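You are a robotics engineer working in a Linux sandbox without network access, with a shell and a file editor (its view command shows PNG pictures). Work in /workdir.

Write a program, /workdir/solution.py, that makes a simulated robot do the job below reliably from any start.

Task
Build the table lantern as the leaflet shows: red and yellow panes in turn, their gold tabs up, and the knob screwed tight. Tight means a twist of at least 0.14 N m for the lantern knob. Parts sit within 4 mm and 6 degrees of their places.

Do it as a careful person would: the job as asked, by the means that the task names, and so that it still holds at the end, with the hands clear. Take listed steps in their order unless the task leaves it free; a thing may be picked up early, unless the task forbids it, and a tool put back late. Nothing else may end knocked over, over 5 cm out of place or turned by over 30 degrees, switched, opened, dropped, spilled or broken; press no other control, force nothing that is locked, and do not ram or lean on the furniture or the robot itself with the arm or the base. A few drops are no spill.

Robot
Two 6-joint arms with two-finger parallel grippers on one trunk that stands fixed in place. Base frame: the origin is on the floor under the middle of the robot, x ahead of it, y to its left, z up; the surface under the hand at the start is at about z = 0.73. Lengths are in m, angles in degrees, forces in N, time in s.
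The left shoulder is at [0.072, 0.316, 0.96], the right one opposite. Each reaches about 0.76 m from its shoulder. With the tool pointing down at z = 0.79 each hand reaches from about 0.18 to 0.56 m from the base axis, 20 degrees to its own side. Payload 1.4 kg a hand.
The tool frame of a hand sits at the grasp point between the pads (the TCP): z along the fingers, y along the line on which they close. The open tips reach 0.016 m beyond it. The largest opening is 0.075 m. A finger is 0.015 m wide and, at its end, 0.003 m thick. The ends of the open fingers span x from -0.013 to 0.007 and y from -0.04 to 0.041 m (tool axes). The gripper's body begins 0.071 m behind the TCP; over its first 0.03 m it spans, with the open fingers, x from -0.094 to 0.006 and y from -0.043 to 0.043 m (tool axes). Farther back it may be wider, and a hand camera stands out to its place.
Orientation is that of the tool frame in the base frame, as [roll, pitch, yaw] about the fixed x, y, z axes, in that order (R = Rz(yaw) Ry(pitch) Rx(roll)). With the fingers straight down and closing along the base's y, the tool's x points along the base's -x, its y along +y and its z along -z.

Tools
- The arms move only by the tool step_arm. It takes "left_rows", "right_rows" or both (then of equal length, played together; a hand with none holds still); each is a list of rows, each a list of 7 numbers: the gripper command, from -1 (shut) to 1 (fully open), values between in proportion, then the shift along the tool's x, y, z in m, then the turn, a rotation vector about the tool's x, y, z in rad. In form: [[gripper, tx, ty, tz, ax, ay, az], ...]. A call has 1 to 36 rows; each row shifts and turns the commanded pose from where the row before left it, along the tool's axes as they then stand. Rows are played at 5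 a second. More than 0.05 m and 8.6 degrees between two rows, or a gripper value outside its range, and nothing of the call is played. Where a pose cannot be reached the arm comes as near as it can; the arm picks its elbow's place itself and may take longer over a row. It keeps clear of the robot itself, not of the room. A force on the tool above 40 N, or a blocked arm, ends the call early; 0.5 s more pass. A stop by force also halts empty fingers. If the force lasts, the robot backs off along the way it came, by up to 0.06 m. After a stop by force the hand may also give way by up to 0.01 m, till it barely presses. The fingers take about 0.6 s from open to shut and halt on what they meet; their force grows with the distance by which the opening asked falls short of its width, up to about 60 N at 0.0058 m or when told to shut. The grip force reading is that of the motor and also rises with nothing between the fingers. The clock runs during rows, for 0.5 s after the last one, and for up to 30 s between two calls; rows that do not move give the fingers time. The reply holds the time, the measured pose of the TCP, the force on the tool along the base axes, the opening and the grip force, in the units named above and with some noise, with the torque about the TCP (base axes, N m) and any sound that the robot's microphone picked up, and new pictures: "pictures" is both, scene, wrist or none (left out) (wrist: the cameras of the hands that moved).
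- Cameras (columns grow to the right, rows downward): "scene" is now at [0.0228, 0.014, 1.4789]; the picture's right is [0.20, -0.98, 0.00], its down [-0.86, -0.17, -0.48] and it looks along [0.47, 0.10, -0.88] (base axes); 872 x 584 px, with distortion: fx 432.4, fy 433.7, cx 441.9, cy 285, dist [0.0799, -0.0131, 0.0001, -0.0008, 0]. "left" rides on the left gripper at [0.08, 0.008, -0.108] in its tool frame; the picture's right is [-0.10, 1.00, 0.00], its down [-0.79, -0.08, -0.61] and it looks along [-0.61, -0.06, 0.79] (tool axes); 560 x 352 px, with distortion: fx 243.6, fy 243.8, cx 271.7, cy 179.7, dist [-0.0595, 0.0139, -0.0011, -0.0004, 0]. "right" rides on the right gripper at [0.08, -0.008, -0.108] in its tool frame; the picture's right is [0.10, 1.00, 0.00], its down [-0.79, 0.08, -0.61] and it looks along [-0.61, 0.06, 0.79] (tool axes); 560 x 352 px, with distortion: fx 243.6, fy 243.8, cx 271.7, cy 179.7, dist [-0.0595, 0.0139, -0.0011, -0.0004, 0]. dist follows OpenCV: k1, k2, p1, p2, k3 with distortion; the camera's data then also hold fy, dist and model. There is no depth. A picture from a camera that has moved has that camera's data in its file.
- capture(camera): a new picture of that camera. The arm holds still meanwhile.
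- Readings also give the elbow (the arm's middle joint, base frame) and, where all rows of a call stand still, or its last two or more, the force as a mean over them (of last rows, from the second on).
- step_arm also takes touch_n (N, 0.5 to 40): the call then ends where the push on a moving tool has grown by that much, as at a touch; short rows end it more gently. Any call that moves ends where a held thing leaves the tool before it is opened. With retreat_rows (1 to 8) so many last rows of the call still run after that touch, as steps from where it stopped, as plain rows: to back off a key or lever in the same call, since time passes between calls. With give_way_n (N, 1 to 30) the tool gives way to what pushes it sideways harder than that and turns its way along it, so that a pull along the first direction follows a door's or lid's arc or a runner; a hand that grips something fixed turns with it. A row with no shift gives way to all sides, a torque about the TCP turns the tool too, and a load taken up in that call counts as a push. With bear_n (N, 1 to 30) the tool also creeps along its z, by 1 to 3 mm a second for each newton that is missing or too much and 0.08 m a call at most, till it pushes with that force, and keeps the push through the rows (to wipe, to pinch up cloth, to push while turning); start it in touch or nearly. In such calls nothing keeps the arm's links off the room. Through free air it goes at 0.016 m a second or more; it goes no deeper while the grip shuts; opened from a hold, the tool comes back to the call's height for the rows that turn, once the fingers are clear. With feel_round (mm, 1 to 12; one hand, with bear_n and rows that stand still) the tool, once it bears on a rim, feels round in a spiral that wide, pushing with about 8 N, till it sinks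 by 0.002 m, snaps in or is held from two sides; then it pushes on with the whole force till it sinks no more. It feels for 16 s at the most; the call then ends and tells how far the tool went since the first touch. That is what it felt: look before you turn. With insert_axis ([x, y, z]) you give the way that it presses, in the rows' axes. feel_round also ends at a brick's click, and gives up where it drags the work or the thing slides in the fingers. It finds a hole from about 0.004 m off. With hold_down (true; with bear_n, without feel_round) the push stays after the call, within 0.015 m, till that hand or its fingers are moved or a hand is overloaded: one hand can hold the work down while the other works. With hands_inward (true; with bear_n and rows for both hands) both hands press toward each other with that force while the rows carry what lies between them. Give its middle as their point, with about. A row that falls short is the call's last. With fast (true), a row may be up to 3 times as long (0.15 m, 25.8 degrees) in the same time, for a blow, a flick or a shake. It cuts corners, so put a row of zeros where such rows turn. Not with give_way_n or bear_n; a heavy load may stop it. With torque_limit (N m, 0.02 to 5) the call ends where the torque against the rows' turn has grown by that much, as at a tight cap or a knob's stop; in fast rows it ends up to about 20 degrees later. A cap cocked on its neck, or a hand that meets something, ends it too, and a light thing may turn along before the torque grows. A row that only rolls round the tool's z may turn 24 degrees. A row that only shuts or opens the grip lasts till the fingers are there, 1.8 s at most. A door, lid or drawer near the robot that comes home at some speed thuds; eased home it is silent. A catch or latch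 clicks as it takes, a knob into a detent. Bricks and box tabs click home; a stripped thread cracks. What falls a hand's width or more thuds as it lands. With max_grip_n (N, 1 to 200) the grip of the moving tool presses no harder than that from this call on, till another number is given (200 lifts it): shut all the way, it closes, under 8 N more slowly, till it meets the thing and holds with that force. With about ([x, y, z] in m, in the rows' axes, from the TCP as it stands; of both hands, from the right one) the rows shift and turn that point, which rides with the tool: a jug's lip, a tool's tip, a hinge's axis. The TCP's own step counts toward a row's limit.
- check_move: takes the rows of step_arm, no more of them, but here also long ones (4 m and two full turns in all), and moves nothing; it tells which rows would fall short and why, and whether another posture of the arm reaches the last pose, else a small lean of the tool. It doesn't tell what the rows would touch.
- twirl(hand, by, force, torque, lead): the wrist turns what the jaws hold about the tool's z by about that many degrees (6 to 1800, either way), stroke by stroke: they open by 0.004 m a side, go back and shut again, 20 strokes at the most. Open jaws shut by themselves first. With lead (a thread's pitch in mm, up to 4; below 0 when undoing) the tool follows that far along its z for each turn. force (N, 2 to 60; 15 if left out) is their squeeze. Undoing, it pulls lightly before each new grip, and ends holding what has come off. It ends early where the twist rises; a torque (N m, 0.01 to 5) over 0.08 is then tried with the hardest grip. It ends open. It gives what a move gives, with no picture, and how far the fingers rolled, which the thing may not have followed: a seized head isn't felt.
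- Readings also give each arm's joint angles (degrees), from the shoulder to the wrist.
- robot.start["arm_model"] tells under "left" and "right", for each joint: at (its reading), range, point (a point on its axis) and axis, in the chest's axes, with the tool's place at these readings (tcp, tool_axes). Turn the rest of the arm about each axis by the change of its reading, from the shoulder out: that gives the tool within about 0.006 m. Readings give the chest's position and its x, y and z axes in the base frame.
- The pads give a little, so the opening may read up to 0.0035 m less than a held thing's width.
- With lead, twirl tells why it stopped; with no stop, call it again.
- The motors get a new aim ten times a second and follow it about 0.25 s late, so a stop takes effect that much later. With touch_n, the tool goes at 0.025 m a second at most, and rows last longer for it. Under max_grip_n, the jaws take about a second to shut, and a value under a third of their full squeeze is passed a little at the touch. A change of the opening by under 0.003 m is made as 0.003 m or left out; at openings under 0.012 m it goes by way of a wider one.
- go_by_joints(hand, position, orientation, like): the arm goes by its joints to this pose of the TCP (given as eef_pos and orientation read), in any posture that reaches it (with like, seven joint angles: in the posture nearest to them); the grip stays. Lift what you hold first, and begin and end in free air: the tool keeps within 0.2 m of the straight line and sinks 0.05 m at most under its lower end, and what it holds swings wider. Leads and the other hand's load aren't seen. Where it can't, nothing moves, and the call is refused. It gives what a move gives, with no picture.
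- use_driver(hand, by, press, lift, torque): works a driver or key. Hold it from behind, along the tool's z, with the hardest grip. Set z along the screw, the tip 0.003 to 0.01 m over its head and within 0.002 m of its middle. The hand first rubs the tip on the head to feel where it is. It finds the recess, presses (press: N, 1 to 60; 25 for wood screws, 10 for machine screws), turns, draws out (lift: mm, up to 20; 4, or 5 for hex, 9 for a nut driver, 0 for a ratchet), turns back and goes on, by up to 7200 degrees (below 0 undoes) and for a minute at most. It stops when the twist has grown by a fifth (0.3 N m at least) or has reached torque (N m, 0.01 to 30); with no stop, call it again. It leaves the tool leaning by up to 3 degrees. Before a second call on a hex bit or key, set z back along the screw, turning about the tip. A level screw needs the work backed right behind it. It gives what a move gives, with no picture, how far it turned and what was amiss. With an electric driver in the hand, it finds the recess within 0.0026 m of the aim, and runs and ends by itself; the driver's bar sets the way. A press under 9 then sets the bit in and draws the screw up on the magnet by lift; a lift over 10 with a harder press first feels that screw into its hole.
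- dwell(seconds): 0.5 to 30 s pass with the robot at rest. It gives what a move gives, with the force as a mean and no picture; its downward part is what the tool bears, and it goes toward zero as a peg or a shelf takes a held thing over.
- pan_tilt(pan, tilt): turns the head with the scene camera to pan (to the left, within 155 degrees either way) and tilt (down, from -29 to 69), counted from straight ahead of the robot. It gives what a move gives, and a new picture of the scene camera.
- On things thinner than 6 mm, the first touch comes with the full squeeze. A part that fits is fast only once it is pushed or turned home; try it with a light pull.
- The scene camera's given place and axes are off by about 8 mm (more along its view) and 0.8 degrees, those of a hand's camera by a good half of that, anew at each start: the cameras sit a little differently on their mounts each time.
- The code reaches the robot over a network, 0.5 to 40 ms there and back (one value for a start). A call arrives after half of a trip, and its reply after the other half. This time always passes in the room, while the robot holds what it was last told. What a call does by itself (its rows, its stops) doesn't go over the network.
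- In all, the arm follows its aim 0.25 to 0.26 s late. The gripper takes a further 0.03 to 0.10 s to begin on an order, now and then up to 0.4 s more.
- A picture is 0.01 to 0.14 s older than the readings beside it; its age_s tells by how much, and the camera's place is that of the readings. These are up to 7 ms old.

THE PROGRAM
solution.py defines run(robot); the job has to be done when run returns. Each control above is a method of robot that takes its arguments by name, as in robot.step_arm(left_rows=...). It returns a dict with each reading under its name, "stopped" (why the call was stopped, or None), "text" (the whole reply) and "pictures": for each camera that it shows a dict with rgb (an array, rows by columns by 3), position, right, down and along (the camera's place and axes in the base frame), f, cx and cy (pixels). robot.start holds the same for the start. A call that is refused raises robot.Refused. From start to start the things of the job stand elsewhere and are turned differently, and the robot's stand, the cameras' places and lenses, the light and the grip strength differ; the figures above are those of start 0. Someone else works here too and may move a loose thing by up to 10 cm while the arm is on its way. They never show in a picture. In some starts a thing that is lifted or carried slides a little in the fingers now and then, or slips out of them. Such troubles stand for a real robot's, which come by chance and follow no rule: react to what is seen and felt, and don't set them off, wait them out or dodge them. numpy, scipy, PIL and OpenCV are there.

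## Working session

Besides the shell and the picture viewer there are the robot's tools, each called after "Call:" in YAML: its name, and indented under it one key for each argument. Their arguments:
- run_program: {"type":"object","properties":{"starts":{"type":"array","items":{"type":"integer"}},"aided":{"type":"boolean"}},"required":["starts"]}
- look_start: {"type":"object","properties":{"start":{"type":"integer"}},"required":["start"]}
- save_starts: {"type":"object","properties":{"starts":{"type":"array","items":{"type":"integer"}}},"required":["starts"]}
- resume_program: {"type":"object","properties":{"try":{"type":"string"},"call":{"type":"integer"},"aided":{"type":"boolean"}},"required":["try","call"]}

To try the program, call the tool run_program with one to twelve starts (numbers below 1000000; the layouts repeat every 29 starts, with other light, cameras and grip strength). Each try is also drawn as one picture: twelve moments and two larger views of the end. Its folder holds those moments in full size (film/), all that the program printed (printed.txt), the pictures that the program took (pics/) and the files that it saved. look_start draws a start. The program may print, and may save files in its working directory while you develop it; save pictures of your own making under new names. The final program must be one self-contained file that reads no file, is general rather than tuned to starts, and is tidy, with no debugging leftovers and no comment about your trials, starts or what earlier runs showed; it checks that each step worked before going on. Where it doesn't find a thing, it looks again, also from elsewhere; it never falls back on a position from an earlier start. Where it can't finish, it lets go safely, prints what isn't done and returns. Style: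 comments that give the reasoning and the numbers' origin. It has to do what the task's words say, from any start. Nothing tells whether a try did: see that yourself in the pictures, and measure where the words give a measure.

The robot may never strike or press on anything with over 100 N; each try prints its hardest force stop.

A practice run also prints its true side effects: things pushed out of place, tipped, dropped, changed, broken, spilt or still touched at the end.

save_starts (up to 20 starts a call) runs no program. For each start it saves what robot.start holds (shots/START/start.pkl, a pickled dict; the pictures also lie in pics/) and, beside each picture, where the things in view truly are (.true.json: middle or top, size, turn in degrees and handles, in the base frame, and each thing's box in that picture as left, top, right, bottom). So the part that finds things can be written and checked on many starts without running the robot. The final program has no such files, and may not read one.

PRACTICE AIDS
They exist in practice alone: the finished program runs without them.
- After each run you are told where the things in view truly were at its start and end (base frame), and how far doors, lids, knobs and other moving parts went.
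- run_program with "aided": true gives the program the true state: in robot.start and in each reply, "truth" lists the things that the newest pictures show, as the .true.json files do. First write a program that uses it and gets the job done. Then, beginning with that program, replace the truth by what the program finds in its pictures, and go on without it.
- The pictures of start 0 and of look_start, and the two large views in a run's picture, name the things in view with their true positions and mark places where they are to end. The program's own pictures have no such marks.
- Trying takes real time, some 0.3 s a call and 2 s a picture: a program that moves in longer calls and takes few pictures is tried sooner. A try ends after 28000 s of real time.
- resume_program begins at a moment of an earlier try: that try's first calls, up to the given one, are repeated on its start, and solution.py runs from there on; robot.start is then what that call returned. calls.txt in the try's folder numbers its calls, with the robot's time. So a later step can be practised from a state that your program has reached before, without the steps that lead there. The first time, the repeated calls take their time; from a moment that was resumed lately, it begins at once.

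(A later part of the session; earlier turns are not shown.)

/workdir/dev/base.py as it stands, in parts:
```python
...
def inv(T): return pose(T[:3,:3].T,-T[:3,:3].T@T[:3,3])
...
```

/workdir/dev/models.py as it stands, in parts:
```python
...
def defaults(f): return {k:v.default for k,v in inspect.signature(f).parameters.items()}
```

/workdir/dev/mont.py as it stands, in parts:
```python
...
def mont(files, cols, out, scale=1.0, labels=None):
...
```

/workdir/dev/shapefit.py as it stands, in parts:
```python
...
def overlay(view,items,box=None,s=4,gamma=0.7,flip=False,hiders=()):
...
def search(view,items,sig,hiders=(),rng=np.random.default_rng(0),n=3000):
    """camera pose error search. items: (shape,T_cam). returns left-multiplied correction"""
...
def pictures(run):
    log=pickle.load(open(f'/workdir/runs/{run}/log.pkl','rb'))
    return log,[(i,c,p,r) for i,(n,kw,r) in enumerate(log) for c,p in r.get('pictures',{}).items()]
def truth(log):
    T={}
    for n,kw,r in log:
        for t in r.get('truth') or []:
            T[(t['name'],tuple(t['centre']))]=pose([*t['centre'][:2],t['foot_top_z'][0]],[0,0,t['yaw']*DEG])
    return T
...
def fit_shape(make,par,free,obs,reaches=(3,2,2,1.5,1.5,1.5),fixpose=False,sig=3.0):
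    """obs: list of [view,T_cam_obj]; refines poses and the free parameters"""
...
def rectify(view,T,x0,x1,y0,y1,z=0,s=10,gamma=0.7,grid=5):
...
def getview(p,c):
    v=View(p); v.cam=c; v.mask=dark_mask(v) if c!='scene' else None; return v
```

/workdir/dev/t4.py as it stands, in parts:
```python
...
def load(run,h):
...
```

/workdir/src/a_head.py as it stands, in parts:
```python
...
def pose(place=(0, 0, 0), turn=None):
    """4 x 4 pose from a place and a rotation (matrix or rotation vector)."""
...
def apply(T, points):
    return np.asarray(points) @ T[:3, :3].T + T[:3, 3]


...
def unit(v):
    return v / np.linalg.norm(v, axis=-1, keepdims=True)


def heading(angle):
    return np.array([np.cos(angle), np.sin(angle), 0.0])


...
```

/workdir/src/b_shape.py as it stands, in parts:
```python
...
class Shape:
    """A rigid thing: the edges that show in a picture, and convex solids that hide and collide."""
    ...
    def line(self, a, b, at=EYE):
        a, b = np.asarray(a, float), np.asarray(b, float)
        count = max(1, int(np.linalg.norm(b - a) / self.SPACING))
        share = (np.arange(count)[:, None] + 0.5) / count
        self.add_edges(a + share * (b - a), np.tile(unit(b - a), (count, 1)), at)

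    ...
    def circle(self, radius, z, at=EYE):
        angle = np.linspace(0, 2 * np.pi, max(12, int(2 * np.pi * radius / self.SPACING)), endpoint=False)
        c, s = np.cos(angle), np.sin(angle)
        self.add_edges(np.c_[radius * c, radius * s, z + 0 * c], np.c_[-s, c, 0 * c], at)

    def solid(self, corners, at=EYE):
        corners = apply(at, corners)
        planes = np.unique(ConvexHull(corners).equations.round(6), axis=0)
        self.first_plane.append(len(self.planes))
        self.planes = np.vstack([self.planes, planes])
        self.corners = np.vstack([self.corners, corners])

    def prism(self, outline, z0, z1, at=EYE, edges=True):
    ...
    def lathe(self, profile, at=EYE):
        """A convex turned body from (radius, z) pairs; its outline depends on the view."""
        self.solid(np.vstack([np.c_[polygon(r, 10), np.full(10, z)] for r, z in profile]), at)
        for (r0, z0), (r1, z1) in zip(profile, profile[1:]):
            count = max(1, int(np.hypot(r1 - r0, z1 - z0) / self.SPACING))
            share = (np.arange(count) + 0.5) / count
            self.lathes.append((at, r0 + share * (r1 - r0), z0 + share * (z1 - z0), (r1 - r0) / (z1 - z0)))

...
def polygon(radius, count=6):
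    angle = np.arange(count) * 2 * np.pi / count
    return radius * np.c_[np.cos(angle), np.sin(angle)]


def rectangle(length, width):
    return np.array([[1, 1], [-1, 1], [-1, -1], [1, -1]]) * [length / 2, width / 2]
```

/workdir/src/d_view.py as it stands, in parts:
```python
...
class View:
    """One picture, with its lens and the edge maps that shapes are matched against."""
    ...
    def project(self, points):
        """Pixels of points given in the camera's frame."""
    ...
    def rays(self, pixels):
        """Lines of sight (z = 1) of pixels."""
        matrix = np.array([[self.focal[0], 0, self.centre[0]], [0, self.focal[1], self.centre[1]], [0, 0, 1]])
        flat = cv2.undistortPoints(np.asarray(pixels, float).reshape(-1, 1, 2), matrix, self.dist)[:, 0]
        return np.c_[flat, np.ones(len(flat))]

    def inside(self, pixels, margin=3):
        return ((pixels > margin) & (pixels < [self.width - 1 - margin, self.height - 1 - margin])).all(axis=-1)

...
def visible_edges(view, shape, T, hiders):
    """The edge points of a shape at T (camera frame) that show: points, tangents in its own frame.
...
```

```bash
cd /workdir/dev
python3 t3.py 004_start4 | sed 's/np.int64//g'; cat > t8.py <<'E'
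exec(open('/workdir/dev/shapefit.py').read()); exec(open('/workdir/dev/models.py').read())
sys.path.insert(0,'/workdir/dev'); from mont import mont
def cams(run):
    log,pics=pictures(run); Tf,Tc,out=pickle.load(open(f'/workdir/dev/pnp_{run}.pkl','rb')); P={(i,c):p for i,c,p,r in pics}; R=[]
    for i,c,cam,r,it in out:
        j=int(it[1][1]>it[0][1])
        if it[j][1]>500 and it[j][1]/it[j][2]>0.72:
            v=getview(P[i,c],c); v.T=[Tf,Tc][j]@inv(it[j][0]); v.i=(run,i); R.append(v)
    return R,truth(log)
def facing(v,T):
    e=v.T[:3,3]-T[:3,3]; a=np.arctan2(e[1],e[0])
    return inv(v.T)@pose(T[:3,3],np.c_[heading(a+np.pi/2),Z,heading(a)])
def best(name,h,runs,n,flat=False):
    c=[]
    for V,T in runs:
        for v in V:
            for k,t in T.items():
                if name in k[0]:
                    P=apply(inv(v.T)@t,[[0,0,z] for z in np.linspace(0,h,8)]); u=v.project(P)
                    if v.inside(u,8).all() and not v.mask[u[:,1].astype(int),u[:,0].astype(int)].any() and P[:,2].min()>0:
                        e=unit(v.T[:3,3]-t[:3,3])
                        c.append((np.linalg.norm(u[0]-u[-1])*(abs(e@t[:3,1]) if flat else 1)*(1-abs(e[2])**2),v,t))
    c.sort(key=lambda x:-x[0]); return c[:n]
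if __name__=='__main__':
    runs=[cams(r) for r in ['004_start4','005_start27','005_start28']]
    ims=[]
    for s,v,t in best('post',0.141,runs,3): ims.append(rectify(v,facing(v,t),-20,20,-10,155,0,7))
    for s,v,t in best('candle',0.094,runs,2): ims.append(rectify(v,facing(v,t),-25,25,-20,110,0,7))
    A=np.hstack([np.pad(i,((0,165*7-i.shape[0]),(0,0),(0,0))) for i in ims])
    log,pics=pictures('004_start4'); 
    for v in runs[0][0]:
        if v.i[1] in (22,23): t=[t for k,t in runs[0][1].items() if 'pane' in k[0]][0]; im=rectify(v,inv(v.T)@t@pose([0,0,0],[90*DEG,0,0]),-40,40,-10,155,0,7); A=np.hstack([A,im]); break
    cv2.imwrite('/workdir/view/a.png',A)
E
python3 t8.py
```

```text
0 right q 0.87 [((1106), 1318), ((989), 1081)] [ 1.9  1.1 -2. ]
0 left q 0.81 [((801), 1022), ((274), 307)] [ 0.2 -2.2  1.9]
7 right q 0.96 [((38), 38), ((988), 1031)] [ 2.   1.1 -2.1]
8 right q 0.91 [((0), 0), ((708), 777)] [ 1.8  1.6 -2. ]
9 right q 0.97 [((0), 0), ((990), 1023)] [ 2.1  1.  -1.6]
10 right q 0.87 [((716), 845), ((669), 746)] [ 2.1  1.1 -1.9]
11 right q 0.88 [((1295), 1488), ((974), 1090)] [ 2.   1.4 -1.8]
14 right q 0.90 [((1089), 1228), ((486), 518)] [ 1.7  1.3 -2. ]
15 right q 0.90 [((819), 904), ((51), 58)] [ 1.4  1.1 -1.8]
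16 right q 0.86 [((470), 552), ((244), 279)] [ 1.5  0.5 -2.2]
17 right q 0.87 [((1130), 1293), ((0), 0)] [ 1.8  0.8 -0.9]
18 right q 0.88 [((408), 463), ((0), 0)] [ 1.8  0.8 -1.4]
19 right q 0.82 [((45), 55), ((0), 0)] [ 1.8  0.  -2.1]
22 left q 0.79 [((992), 1249), ((0), 0)] [ 0.9 -1.8  2.3]
23 left q 0.71 [((1015), 1420), ((0), 0)] [ 0.5 -1.7  2.5]
24 left q 0.81 [((1063), 1318), ((346), 423)] [-0.2 -2.3  2.1]
25 left q 0.87 [((985), 1131), ((0), 0)] [-0.  -2.2  2. ]
```

View /workdir/view/a.png

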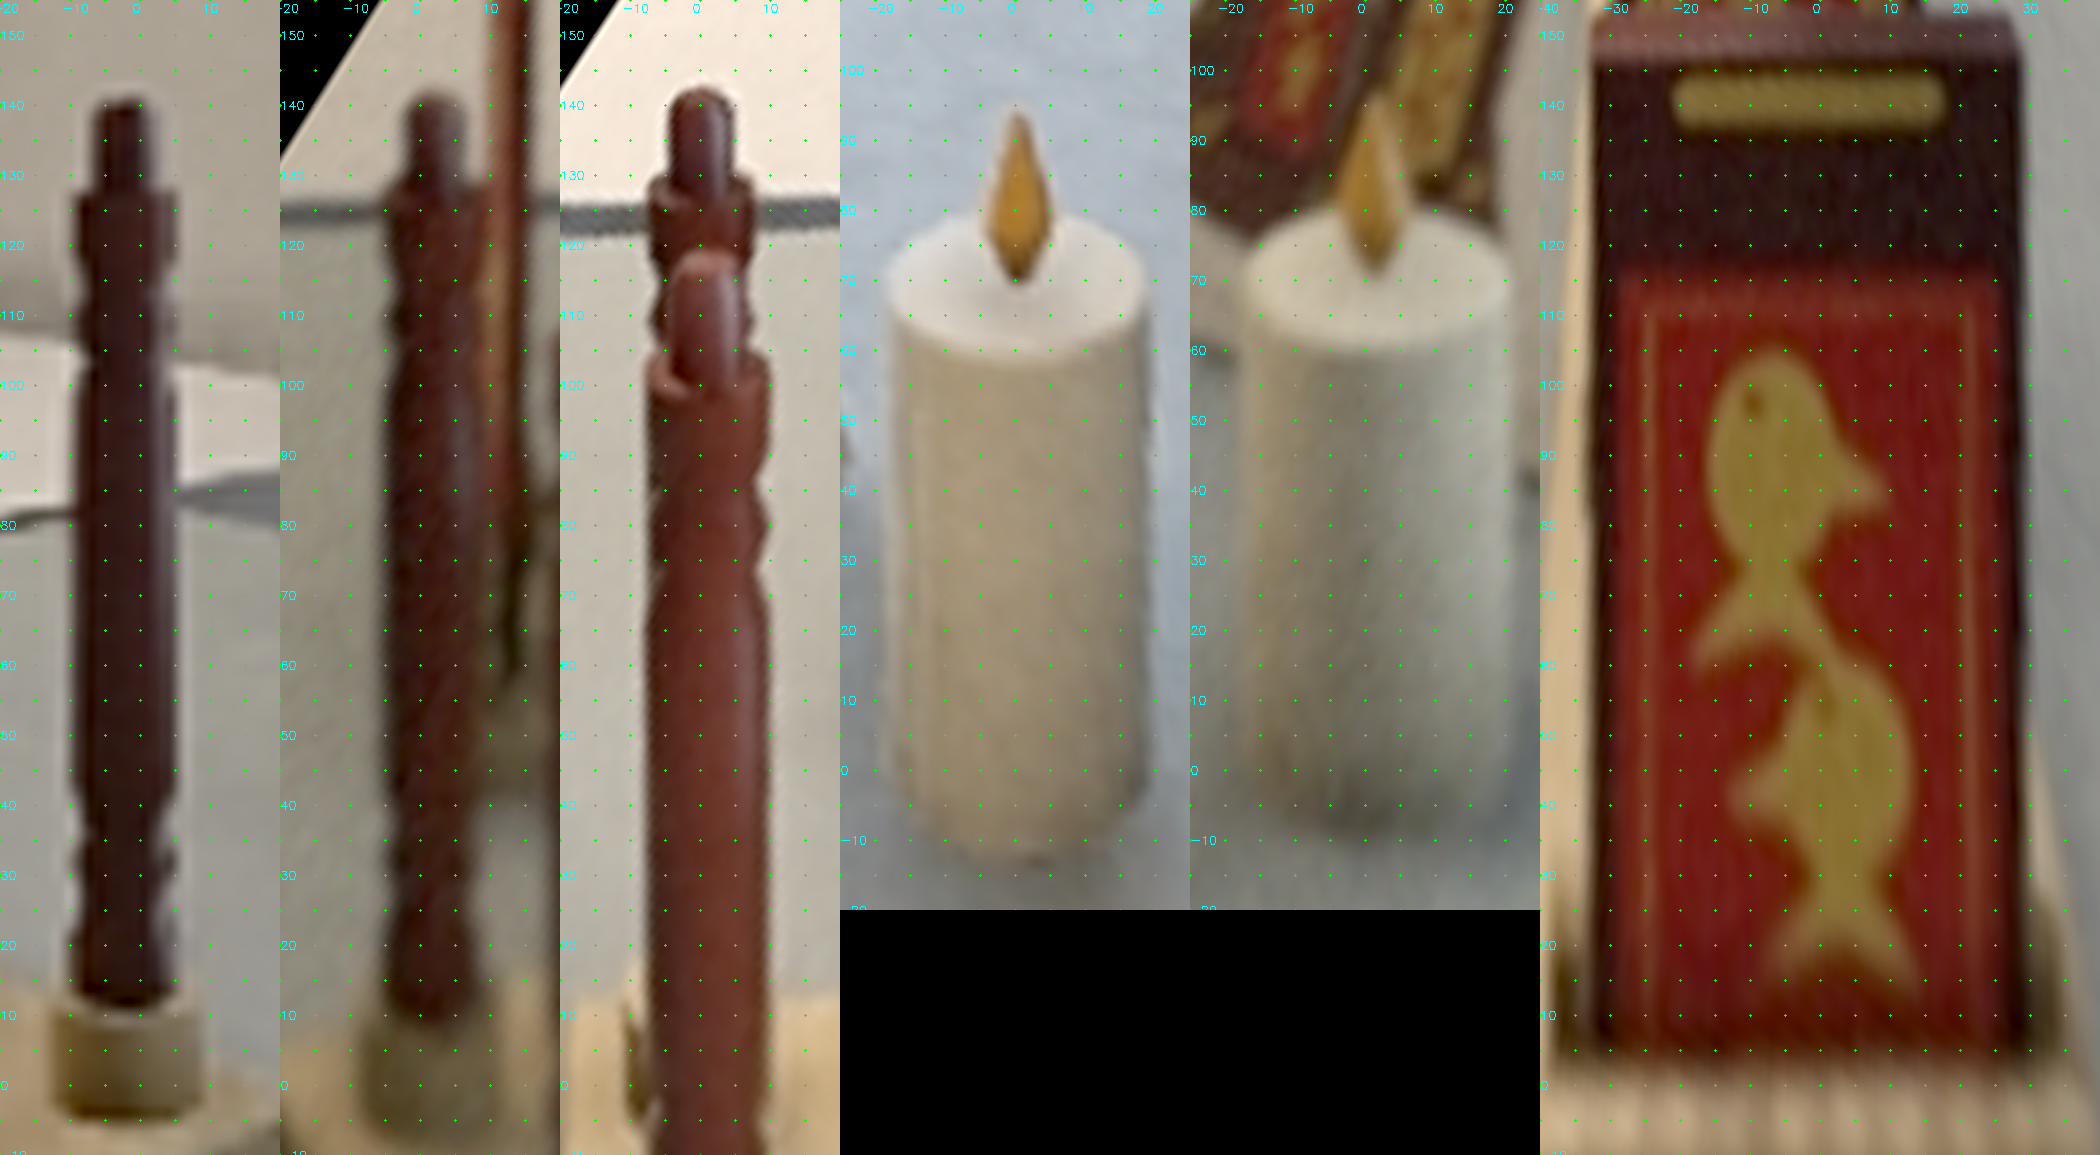

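```bash
cd /workdir/dev
cat > t9.py <<'E'
exec(open('/workdir/dev/t8.py').read().split("if __name__")[0])
runs=[cams(r) for r in ['004_start4','005_start27','005_start28']]
log,pics=pictures('004_start4'); V4={v.i[1]:v for v in runs[0][0] if v.cam=='right'}
import kin as K
D=inv(pictures('004_start4')[0][14][2]['pictures']['right'] and View(log[14][2]['pictures']['right']).read)@V4[14].T
for i in (12,13):
    v=getview(log[i][2]['pictures']['right'],'right'); v.T=v.read@D; V4[i]=v
Tr=[t for k,t in runs[0][1].items() if 'roof' in k[0]][0]
ims=[rectify(V4[13],facing(V4[13],Tr),-115,115,-25,105,0,4.4)]
for s,v,t in best('roof',0.1,runs[1:],3): ims.append(rectify(v,facing(v,t),-115,115,-25,105,0,4.4)); print(v.i,v.T[:3,3]-t[:3,3])
# knob: intersect rays
for i,u in [(8,(258,176)),(10,(45,146))]:
    v=V4[i]; d=v.T[:3,:3]@v.rays([u])[0]; p=v.T[:3,3]+d*(0.744-v.T[2,3])/d[2]; print(p)
for i in (8,10): ims.append(rectify(V4[i],inv(V4[i].T)@pose([0.365,-0.535,0.73]),-50,50,-35,35,14,8))
mont(ims,2,'/workdir/view/a.png')
E
python3 t9.py
```

```text
('005_start27', 44) [-0.3137 -0.2232  0.2728]
('005_start27', 45) [-0.3155 -0.2396  0.2718]
('005_start27', 43) [-0.3134 -0.2388  0.275 ]
[ 0.3561 -0.5335  0.744 ]
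[ 0.3617 -0.5358  0.744 ]
```

View /workdir/view/a.png

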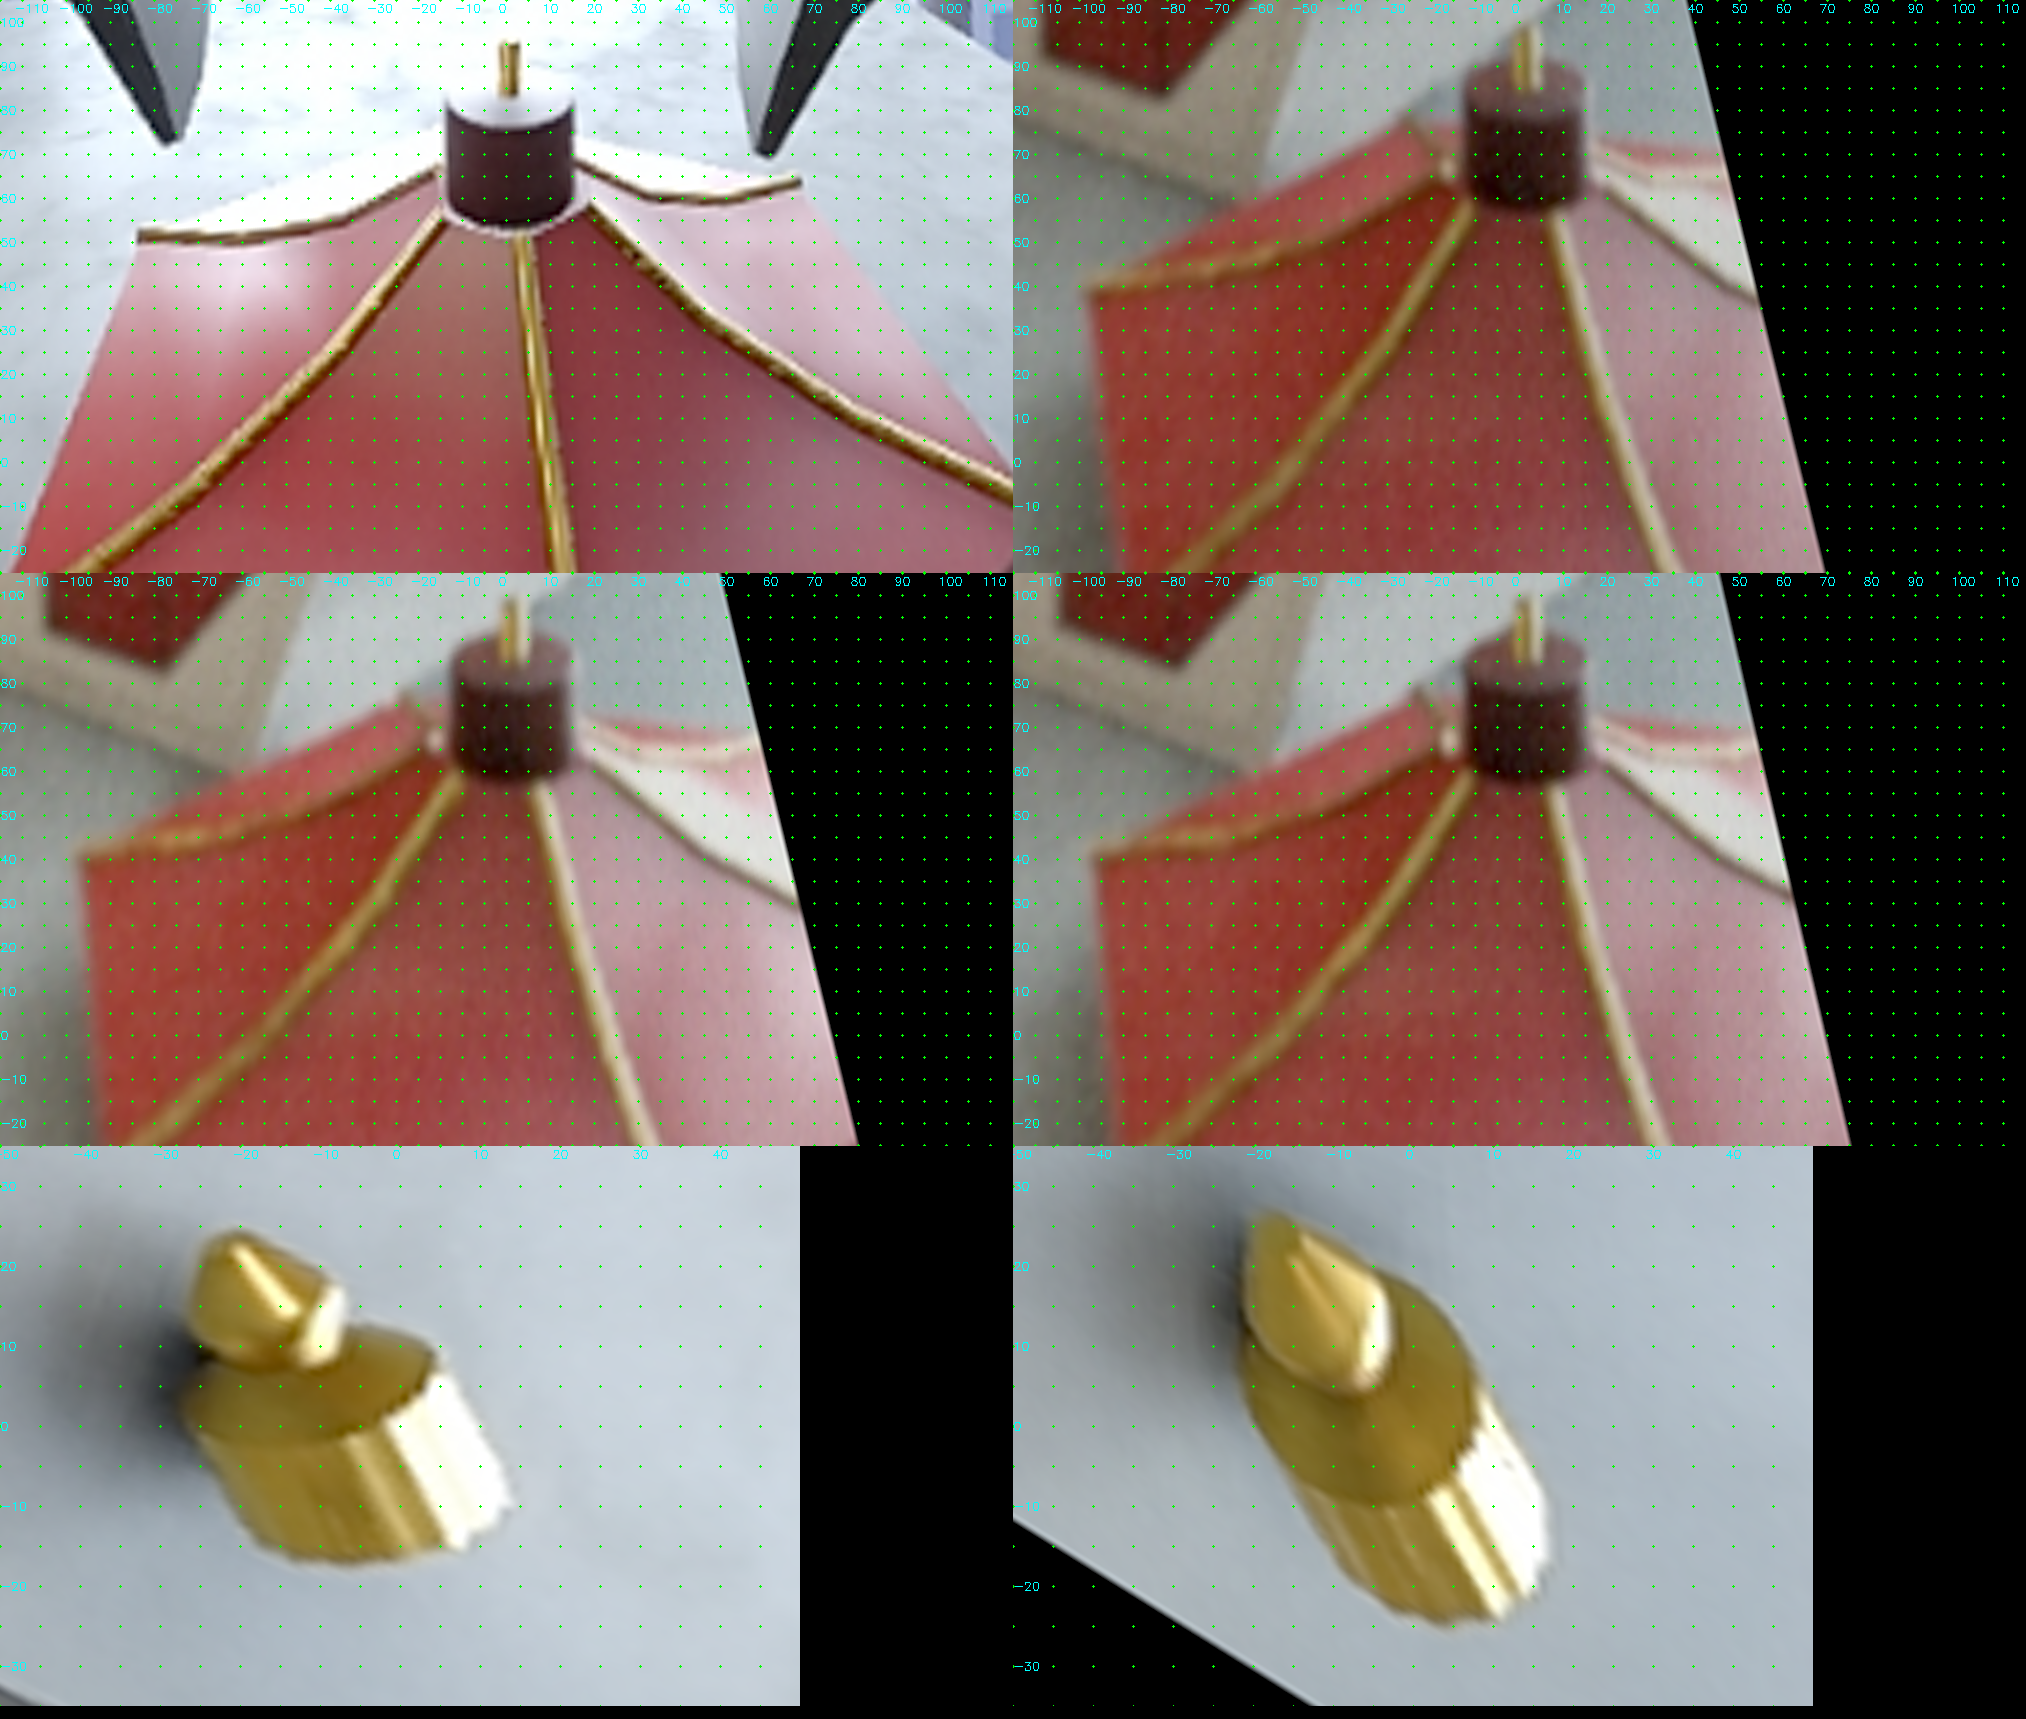

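```bash
cd /workdir/dev; cat >> models.py <<'E'
def roof(R=108,z0=12,z1=15,za=24,zb=40,zc=63,rb=14,zt=85,rs=2.5,w=1.6,lift=1):
    s=Shape()
    s.prism(polygon(R*MM),z0*MM,z1*MM)
    prof=[(R,z1),(76,za),(46,zb),(18,zc)]
    for (r0,a),(r1,b) in zip(prof,prof[1:]):
        s.solid(np.vstack([np.c_[polygon(r0*MM),np.full(6,a*MM)],np.c_[polygon(r1*MM),np.full(6,b*MM)]])-[0,0,.001])
        for k in range(6):
            for y in (-w,w): s.line(np.array([r0,y,a+lift])*MM,np.array([r1,y,b+lift])*MM,pose([0,0,0],[0,0,k*60*DEG]))
    s.lathe([(rb*MM,zc*MM),(rb*MM,zt*MM)]); s.circle(rb*MM,zt*MM); s.circle(rb*MM,zc*MM); s.lathe([(rs*MM,zt*MM),(rs*MM,99*MM)])
    return s
def knob(r=14.5,h=20,rn=5,zn=27,rf=7.7,zf=33,rt=1.5,zt=45):
    s=Shape()
    s.lathe([(r*MM,0),(r*MM,h*MM),(rn*MM,zn*MM)]); s.circle(r*MM,0); s.circle(r*MM,h*MM)
    s.lathe([(rn*MM,zn*MM),(rf*MM,zf*MM),(rt*MM,zt*MM)]); s.circle(rf*MM,zf*MM);  s.circle(rt*MM,zt*MM)
    return s
def post(rp=4.6,r=8,zs=128,zt=141,zb=13):
    s=Shape()
    s.lathe([(rp*MM,0),(rp*MM,zb*MM)]); s.lathe([(rp*MM,zs*MM),(rp*MM,zt*MM)]); s.circle(rp*MM-.0005,zt*MM); s.circle(r*MM,zs*MM); s.circle(r*MM,zb*MM)
    for a,b in [(zb,23),(42,99),(118,zs)]: s.lathe([(r*MM,a*MM),(r*MM,b*MM)])
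    s.solid(np.vstack([np.c_[polygon(7*MM,8),np.full(8,z*MM)] for z in (zb,zs)]))
    return s
def stand(L=160,W=100,h=18,rc=11,hc=33,px=55,py=54,rp=4.6,r=8,zs=128,zt=141):
    s=Shape(); s.prism(rectangle(L*MM,W*MM),0,h*MM)
    for i in (-1,0,1):
        for j in (-.5,.5):
            at=pose([i*px*MM,j*py*MM,0]); s.lathe([(rc*MM,h*MM),(rc*MM,hc*MM)],at); s.circle(rc*MM,hc*MM,at)
            at=at@pose([0,0,.02]); s.lathe([(rp*MM,zs*MM),(rp*MM,zt*MM)],at); s.circle(rp*MM-.0005,zt*MM,at); s.circle(r*MM,zs*MM,at)
            for a,b in [(13,23),(42,99),(118,zs)]: s.lathe([(r*MM,a*MM),(r*MM,b*MM)],at)
            s.solid(np.vstack([np.c_[polygon(7*MM,8),np.full(8,z*MM)] for z in (13,zs)]),at)
    return s
def pane(W=60,t=4,H=153,tw=40,tz=143,th=8,pz=120,pw=52,pb=8):
    s=Shape(); s.prism(rectangle(W*MM,t*MM),0,H*MM)
    for y in (-t/2,t/2):
        f=lambda x,z: np.array([x,y*1.1,z])*MM
        for z in (tz-th/2,tz+th/2): s.line(f(-tw/2+3,z),f(tw/2-3,z))
        for sg in (-1,1): s.line(f(sg*tw/2,tz-1.3),f(sg*tw/2,tz+1.3)); s.line(f(sg*pw/2,20),f(sg*pw/2,pz))
        s.line(f(-pw/2,pz),f(pw/2,pz))
    return s
def rack(L=290,W=90,h=14,w=76,a=3,b=7,hw=34,p=50):
    s=Shape(); s.prism(rectangle(W*MM,L*MM),0,h*MM)
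    for i in range(6):
        for sg in (-1,1): s.prism(rectangle(w*MM,(b-a)*MM),h*MM,hw*MM,pose([0,((i-2.5)*p+sg*(a+b)/2)*MM,0]))
    return s
E
cat > t10.py <<'E'
exec(open('/workdir/dev/t8.py').read().split("if __name__")[0])
runs=[cams(r) for r in ['004_start4','005_start27','005_start28']]
def mean_pose(T,name,z=0.73):
    L=[t for k,t in T.items() if name in k[0]]; P=L[0].copy(); P[:3,3]=np.mean([t[:3,3] for t in L],0); P[2,3]=z; return P
def gather(sh,Tf,n,hid=lambda v,T:[]):
    c=[]
    for V,T in runs:
        for v in V:
            To=inv(v.T)@Tf(T); p,t=visible_edges(v,sh,To,hid(v,T))
            if len(p)<50: continue
            u=v.project(apply(To,p)).astype(int); ok=(~v.mask[u[:,1],u[:,0]]).sum()
            c.append((ok/np.linalg.norm(To[:3,3]),[v,To,hid(v,T)]))
    c.sort(key=lambda x:-x[0]); return [x[1] for x in c[:n]]
def show(sh,obs,s=4):
    out=[]
    for v,T,*h in obs:
        u=v.project(apply(T,sh.corners)); u=np.clip(u,0,[559,351])
        im=overlay(v,[(sh,T)],(*(u.min(0)-5).astype(int),*(u.max(0)+5).astype(int)),s,flip=True,hiders=h[0] if h else ()); k=min(660/im.shape[1],600/im.shape[0]); out.append(cv2.resize(im,None,fx=k,fy=k,interpolation=cv2.INTER_AREA))
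    return out
ims=[]
obs=gather(roof(),lambda T:mean_pose(T,'roof'),10)
p=fit_shape(roof,defaults(roof),['z0','z1','za','zb','zc','rb','zt','rs','w'],obs,reaches=(5,4,3,3,2,2,1.5,1.5)); ims+=show(roof(**p),obs[:2])
print([(v.T@T)[2,3].round(4) for v,T,_ in obs])
obs=gather(stand(),lambda T:mean_pose(T,'post'),14)
p=fit_shape(stand,defaults(stand),['L','W','h','rc','hc','rp','r','zs'],obs,reaches=(5,4,3,3,2,2,1.5,1.5)); ims+=show(stand(**p),obs[:2])
panes=lambda v,T:[(pane(),inv(v.T)@t,0) for k,t in T.items() if 'pane' in k[0]]
obs=gather(rack(),lambda T:mean_pose(T,'pane'),14,panes)
p=fit_shape(rack,defaults(rack),['L','W','h','w','a','b','hw'],obs,reaches=(6,5,4,3,3,2,2,1.5,1.5)); ims+=show(rack(**p),obs[:2])
obs=gather(pane(),lambda T:min([t for k,t in T.items() if 'pane' in k[0]],key=lambda t:t[0,3]),10,lambda v,T:[(rack(**p),inv(v.T)@mean_pose(T,'pane'),0)])
p=fit_shape(pane,defaults(pane),['t','tw','tz','th','pz','pw'],obs,reaches=(4,3,3,2,2,1.5,1.5)); ims+=show(pane(**p),obs[:1])
V4={v.i[1]:v for v in runs[0][0] if v.cam=='right'}
ax=unit(np.array([-15,30,0.])); Tk=pose([0.363,-0.543,0.7445],np.c_[np.cross(Z,ax),Z,ax])
obs=[]
for i in (7,8,9,10,11):
    v=V4[i]; To=inv(v.T)@Tk; D,sc=search(v,[(knob(),To)],np.array([.004,.004,.001,.0001,.0001,.0001])); obs.append([v,D@To])
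p=fit_shape(knob,defaults(knob),list(defaults(knob)),obs,reaches=(4,4,3,3,2,2,2,1.5,1.5)); ims+=show(knob(**p),[obs[1],obs[3]],10)
for v,T in obs: print((v.T@T)[:3,2:].T.ravel())
mont(ims,3,'/workdir/view/a.png')
E
python3 t10.py
```

```text
{'R': 108.0, 'z0': 5.73, 'z1': 19.7, 'za': 28.71, 'zb': 41.66, 'zc': 62.83, 'rb': 14.17, 'zt': 83.48, 'rs': 1.53, 'w': 0.01, 'lift': 1.0} [0.78 0.38 0.48 0.75 0.45 0.43 0.44 0.38 0.38 0.44]
[np.float64(0.7337), np.float64(0.7293), np.float64(0.7297), np.float64(0.7338), np.float64(0.7294), np.float64(0.7257), np.float64(0.7268), np.float64(0.7271), np.float64(0.7285), np.float64(0.7314)]
{'L': 149.38, 'W': 94.39, 'h': 16.77, 'rc': 10.67, 'hc': 34.38, 'px': 55.0, 'py': 54.0, 'rp': 4.28, 'r': 7.73, 'zs': 127.44, 'zt': 141.0} [0.7  0.71 0.62 0.73 0.66 0.67 0.73 0.71 0.66 0.72 0.73 0.73 0.65 0.67]
{'L': 283.62, 'W': 84.28, 'h': 12.39, 'w': 72.65, 'a': 0.72, 'b': 4.64, 'hw': 37.4, 'p': 50.0} [0.49 0.5  0.45 0.49 0.62 0.59 0.75 0.67 0.56 0.61 0.68 0.67 0.58 0.4 ]
{'W': 60.0, 't': 3.97, 'H': 153.0, 'tw': 36.7, 'tz': 146.09, 'th': 3.68, 'pz': 122.62, 'pw': 51.77, 'pb': 8.0} [0.62 0.65 0.68 0.65 0.7  0.92 0.49 0.57 0.59 0.61]
{'r': 13.85, 'h': 16.36, 'rn': 6.27, 'zn': 22.07, 'rf': 8.59, 'zf': 28.09, 'rt': 1.23, 'zt': 38.36} [0.85 0.78 0.83 0.78 0.84]
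[-0.4791  0.8777 -0.0078  0.3631 -0.5451  0.7397]
[-0.4788  0.8778 -0.016   0.3624 -0.5447  0.7421]
[-0.4751  0.8799 -0.0065  0.3628 -0.5452  0.7399]
[-0.4839  0.8751  0.0073  0.3669 -0.5451  0.7417]
[-0.4784  0.8781  0.0053  0.367  -0.5467  0.7401]
```

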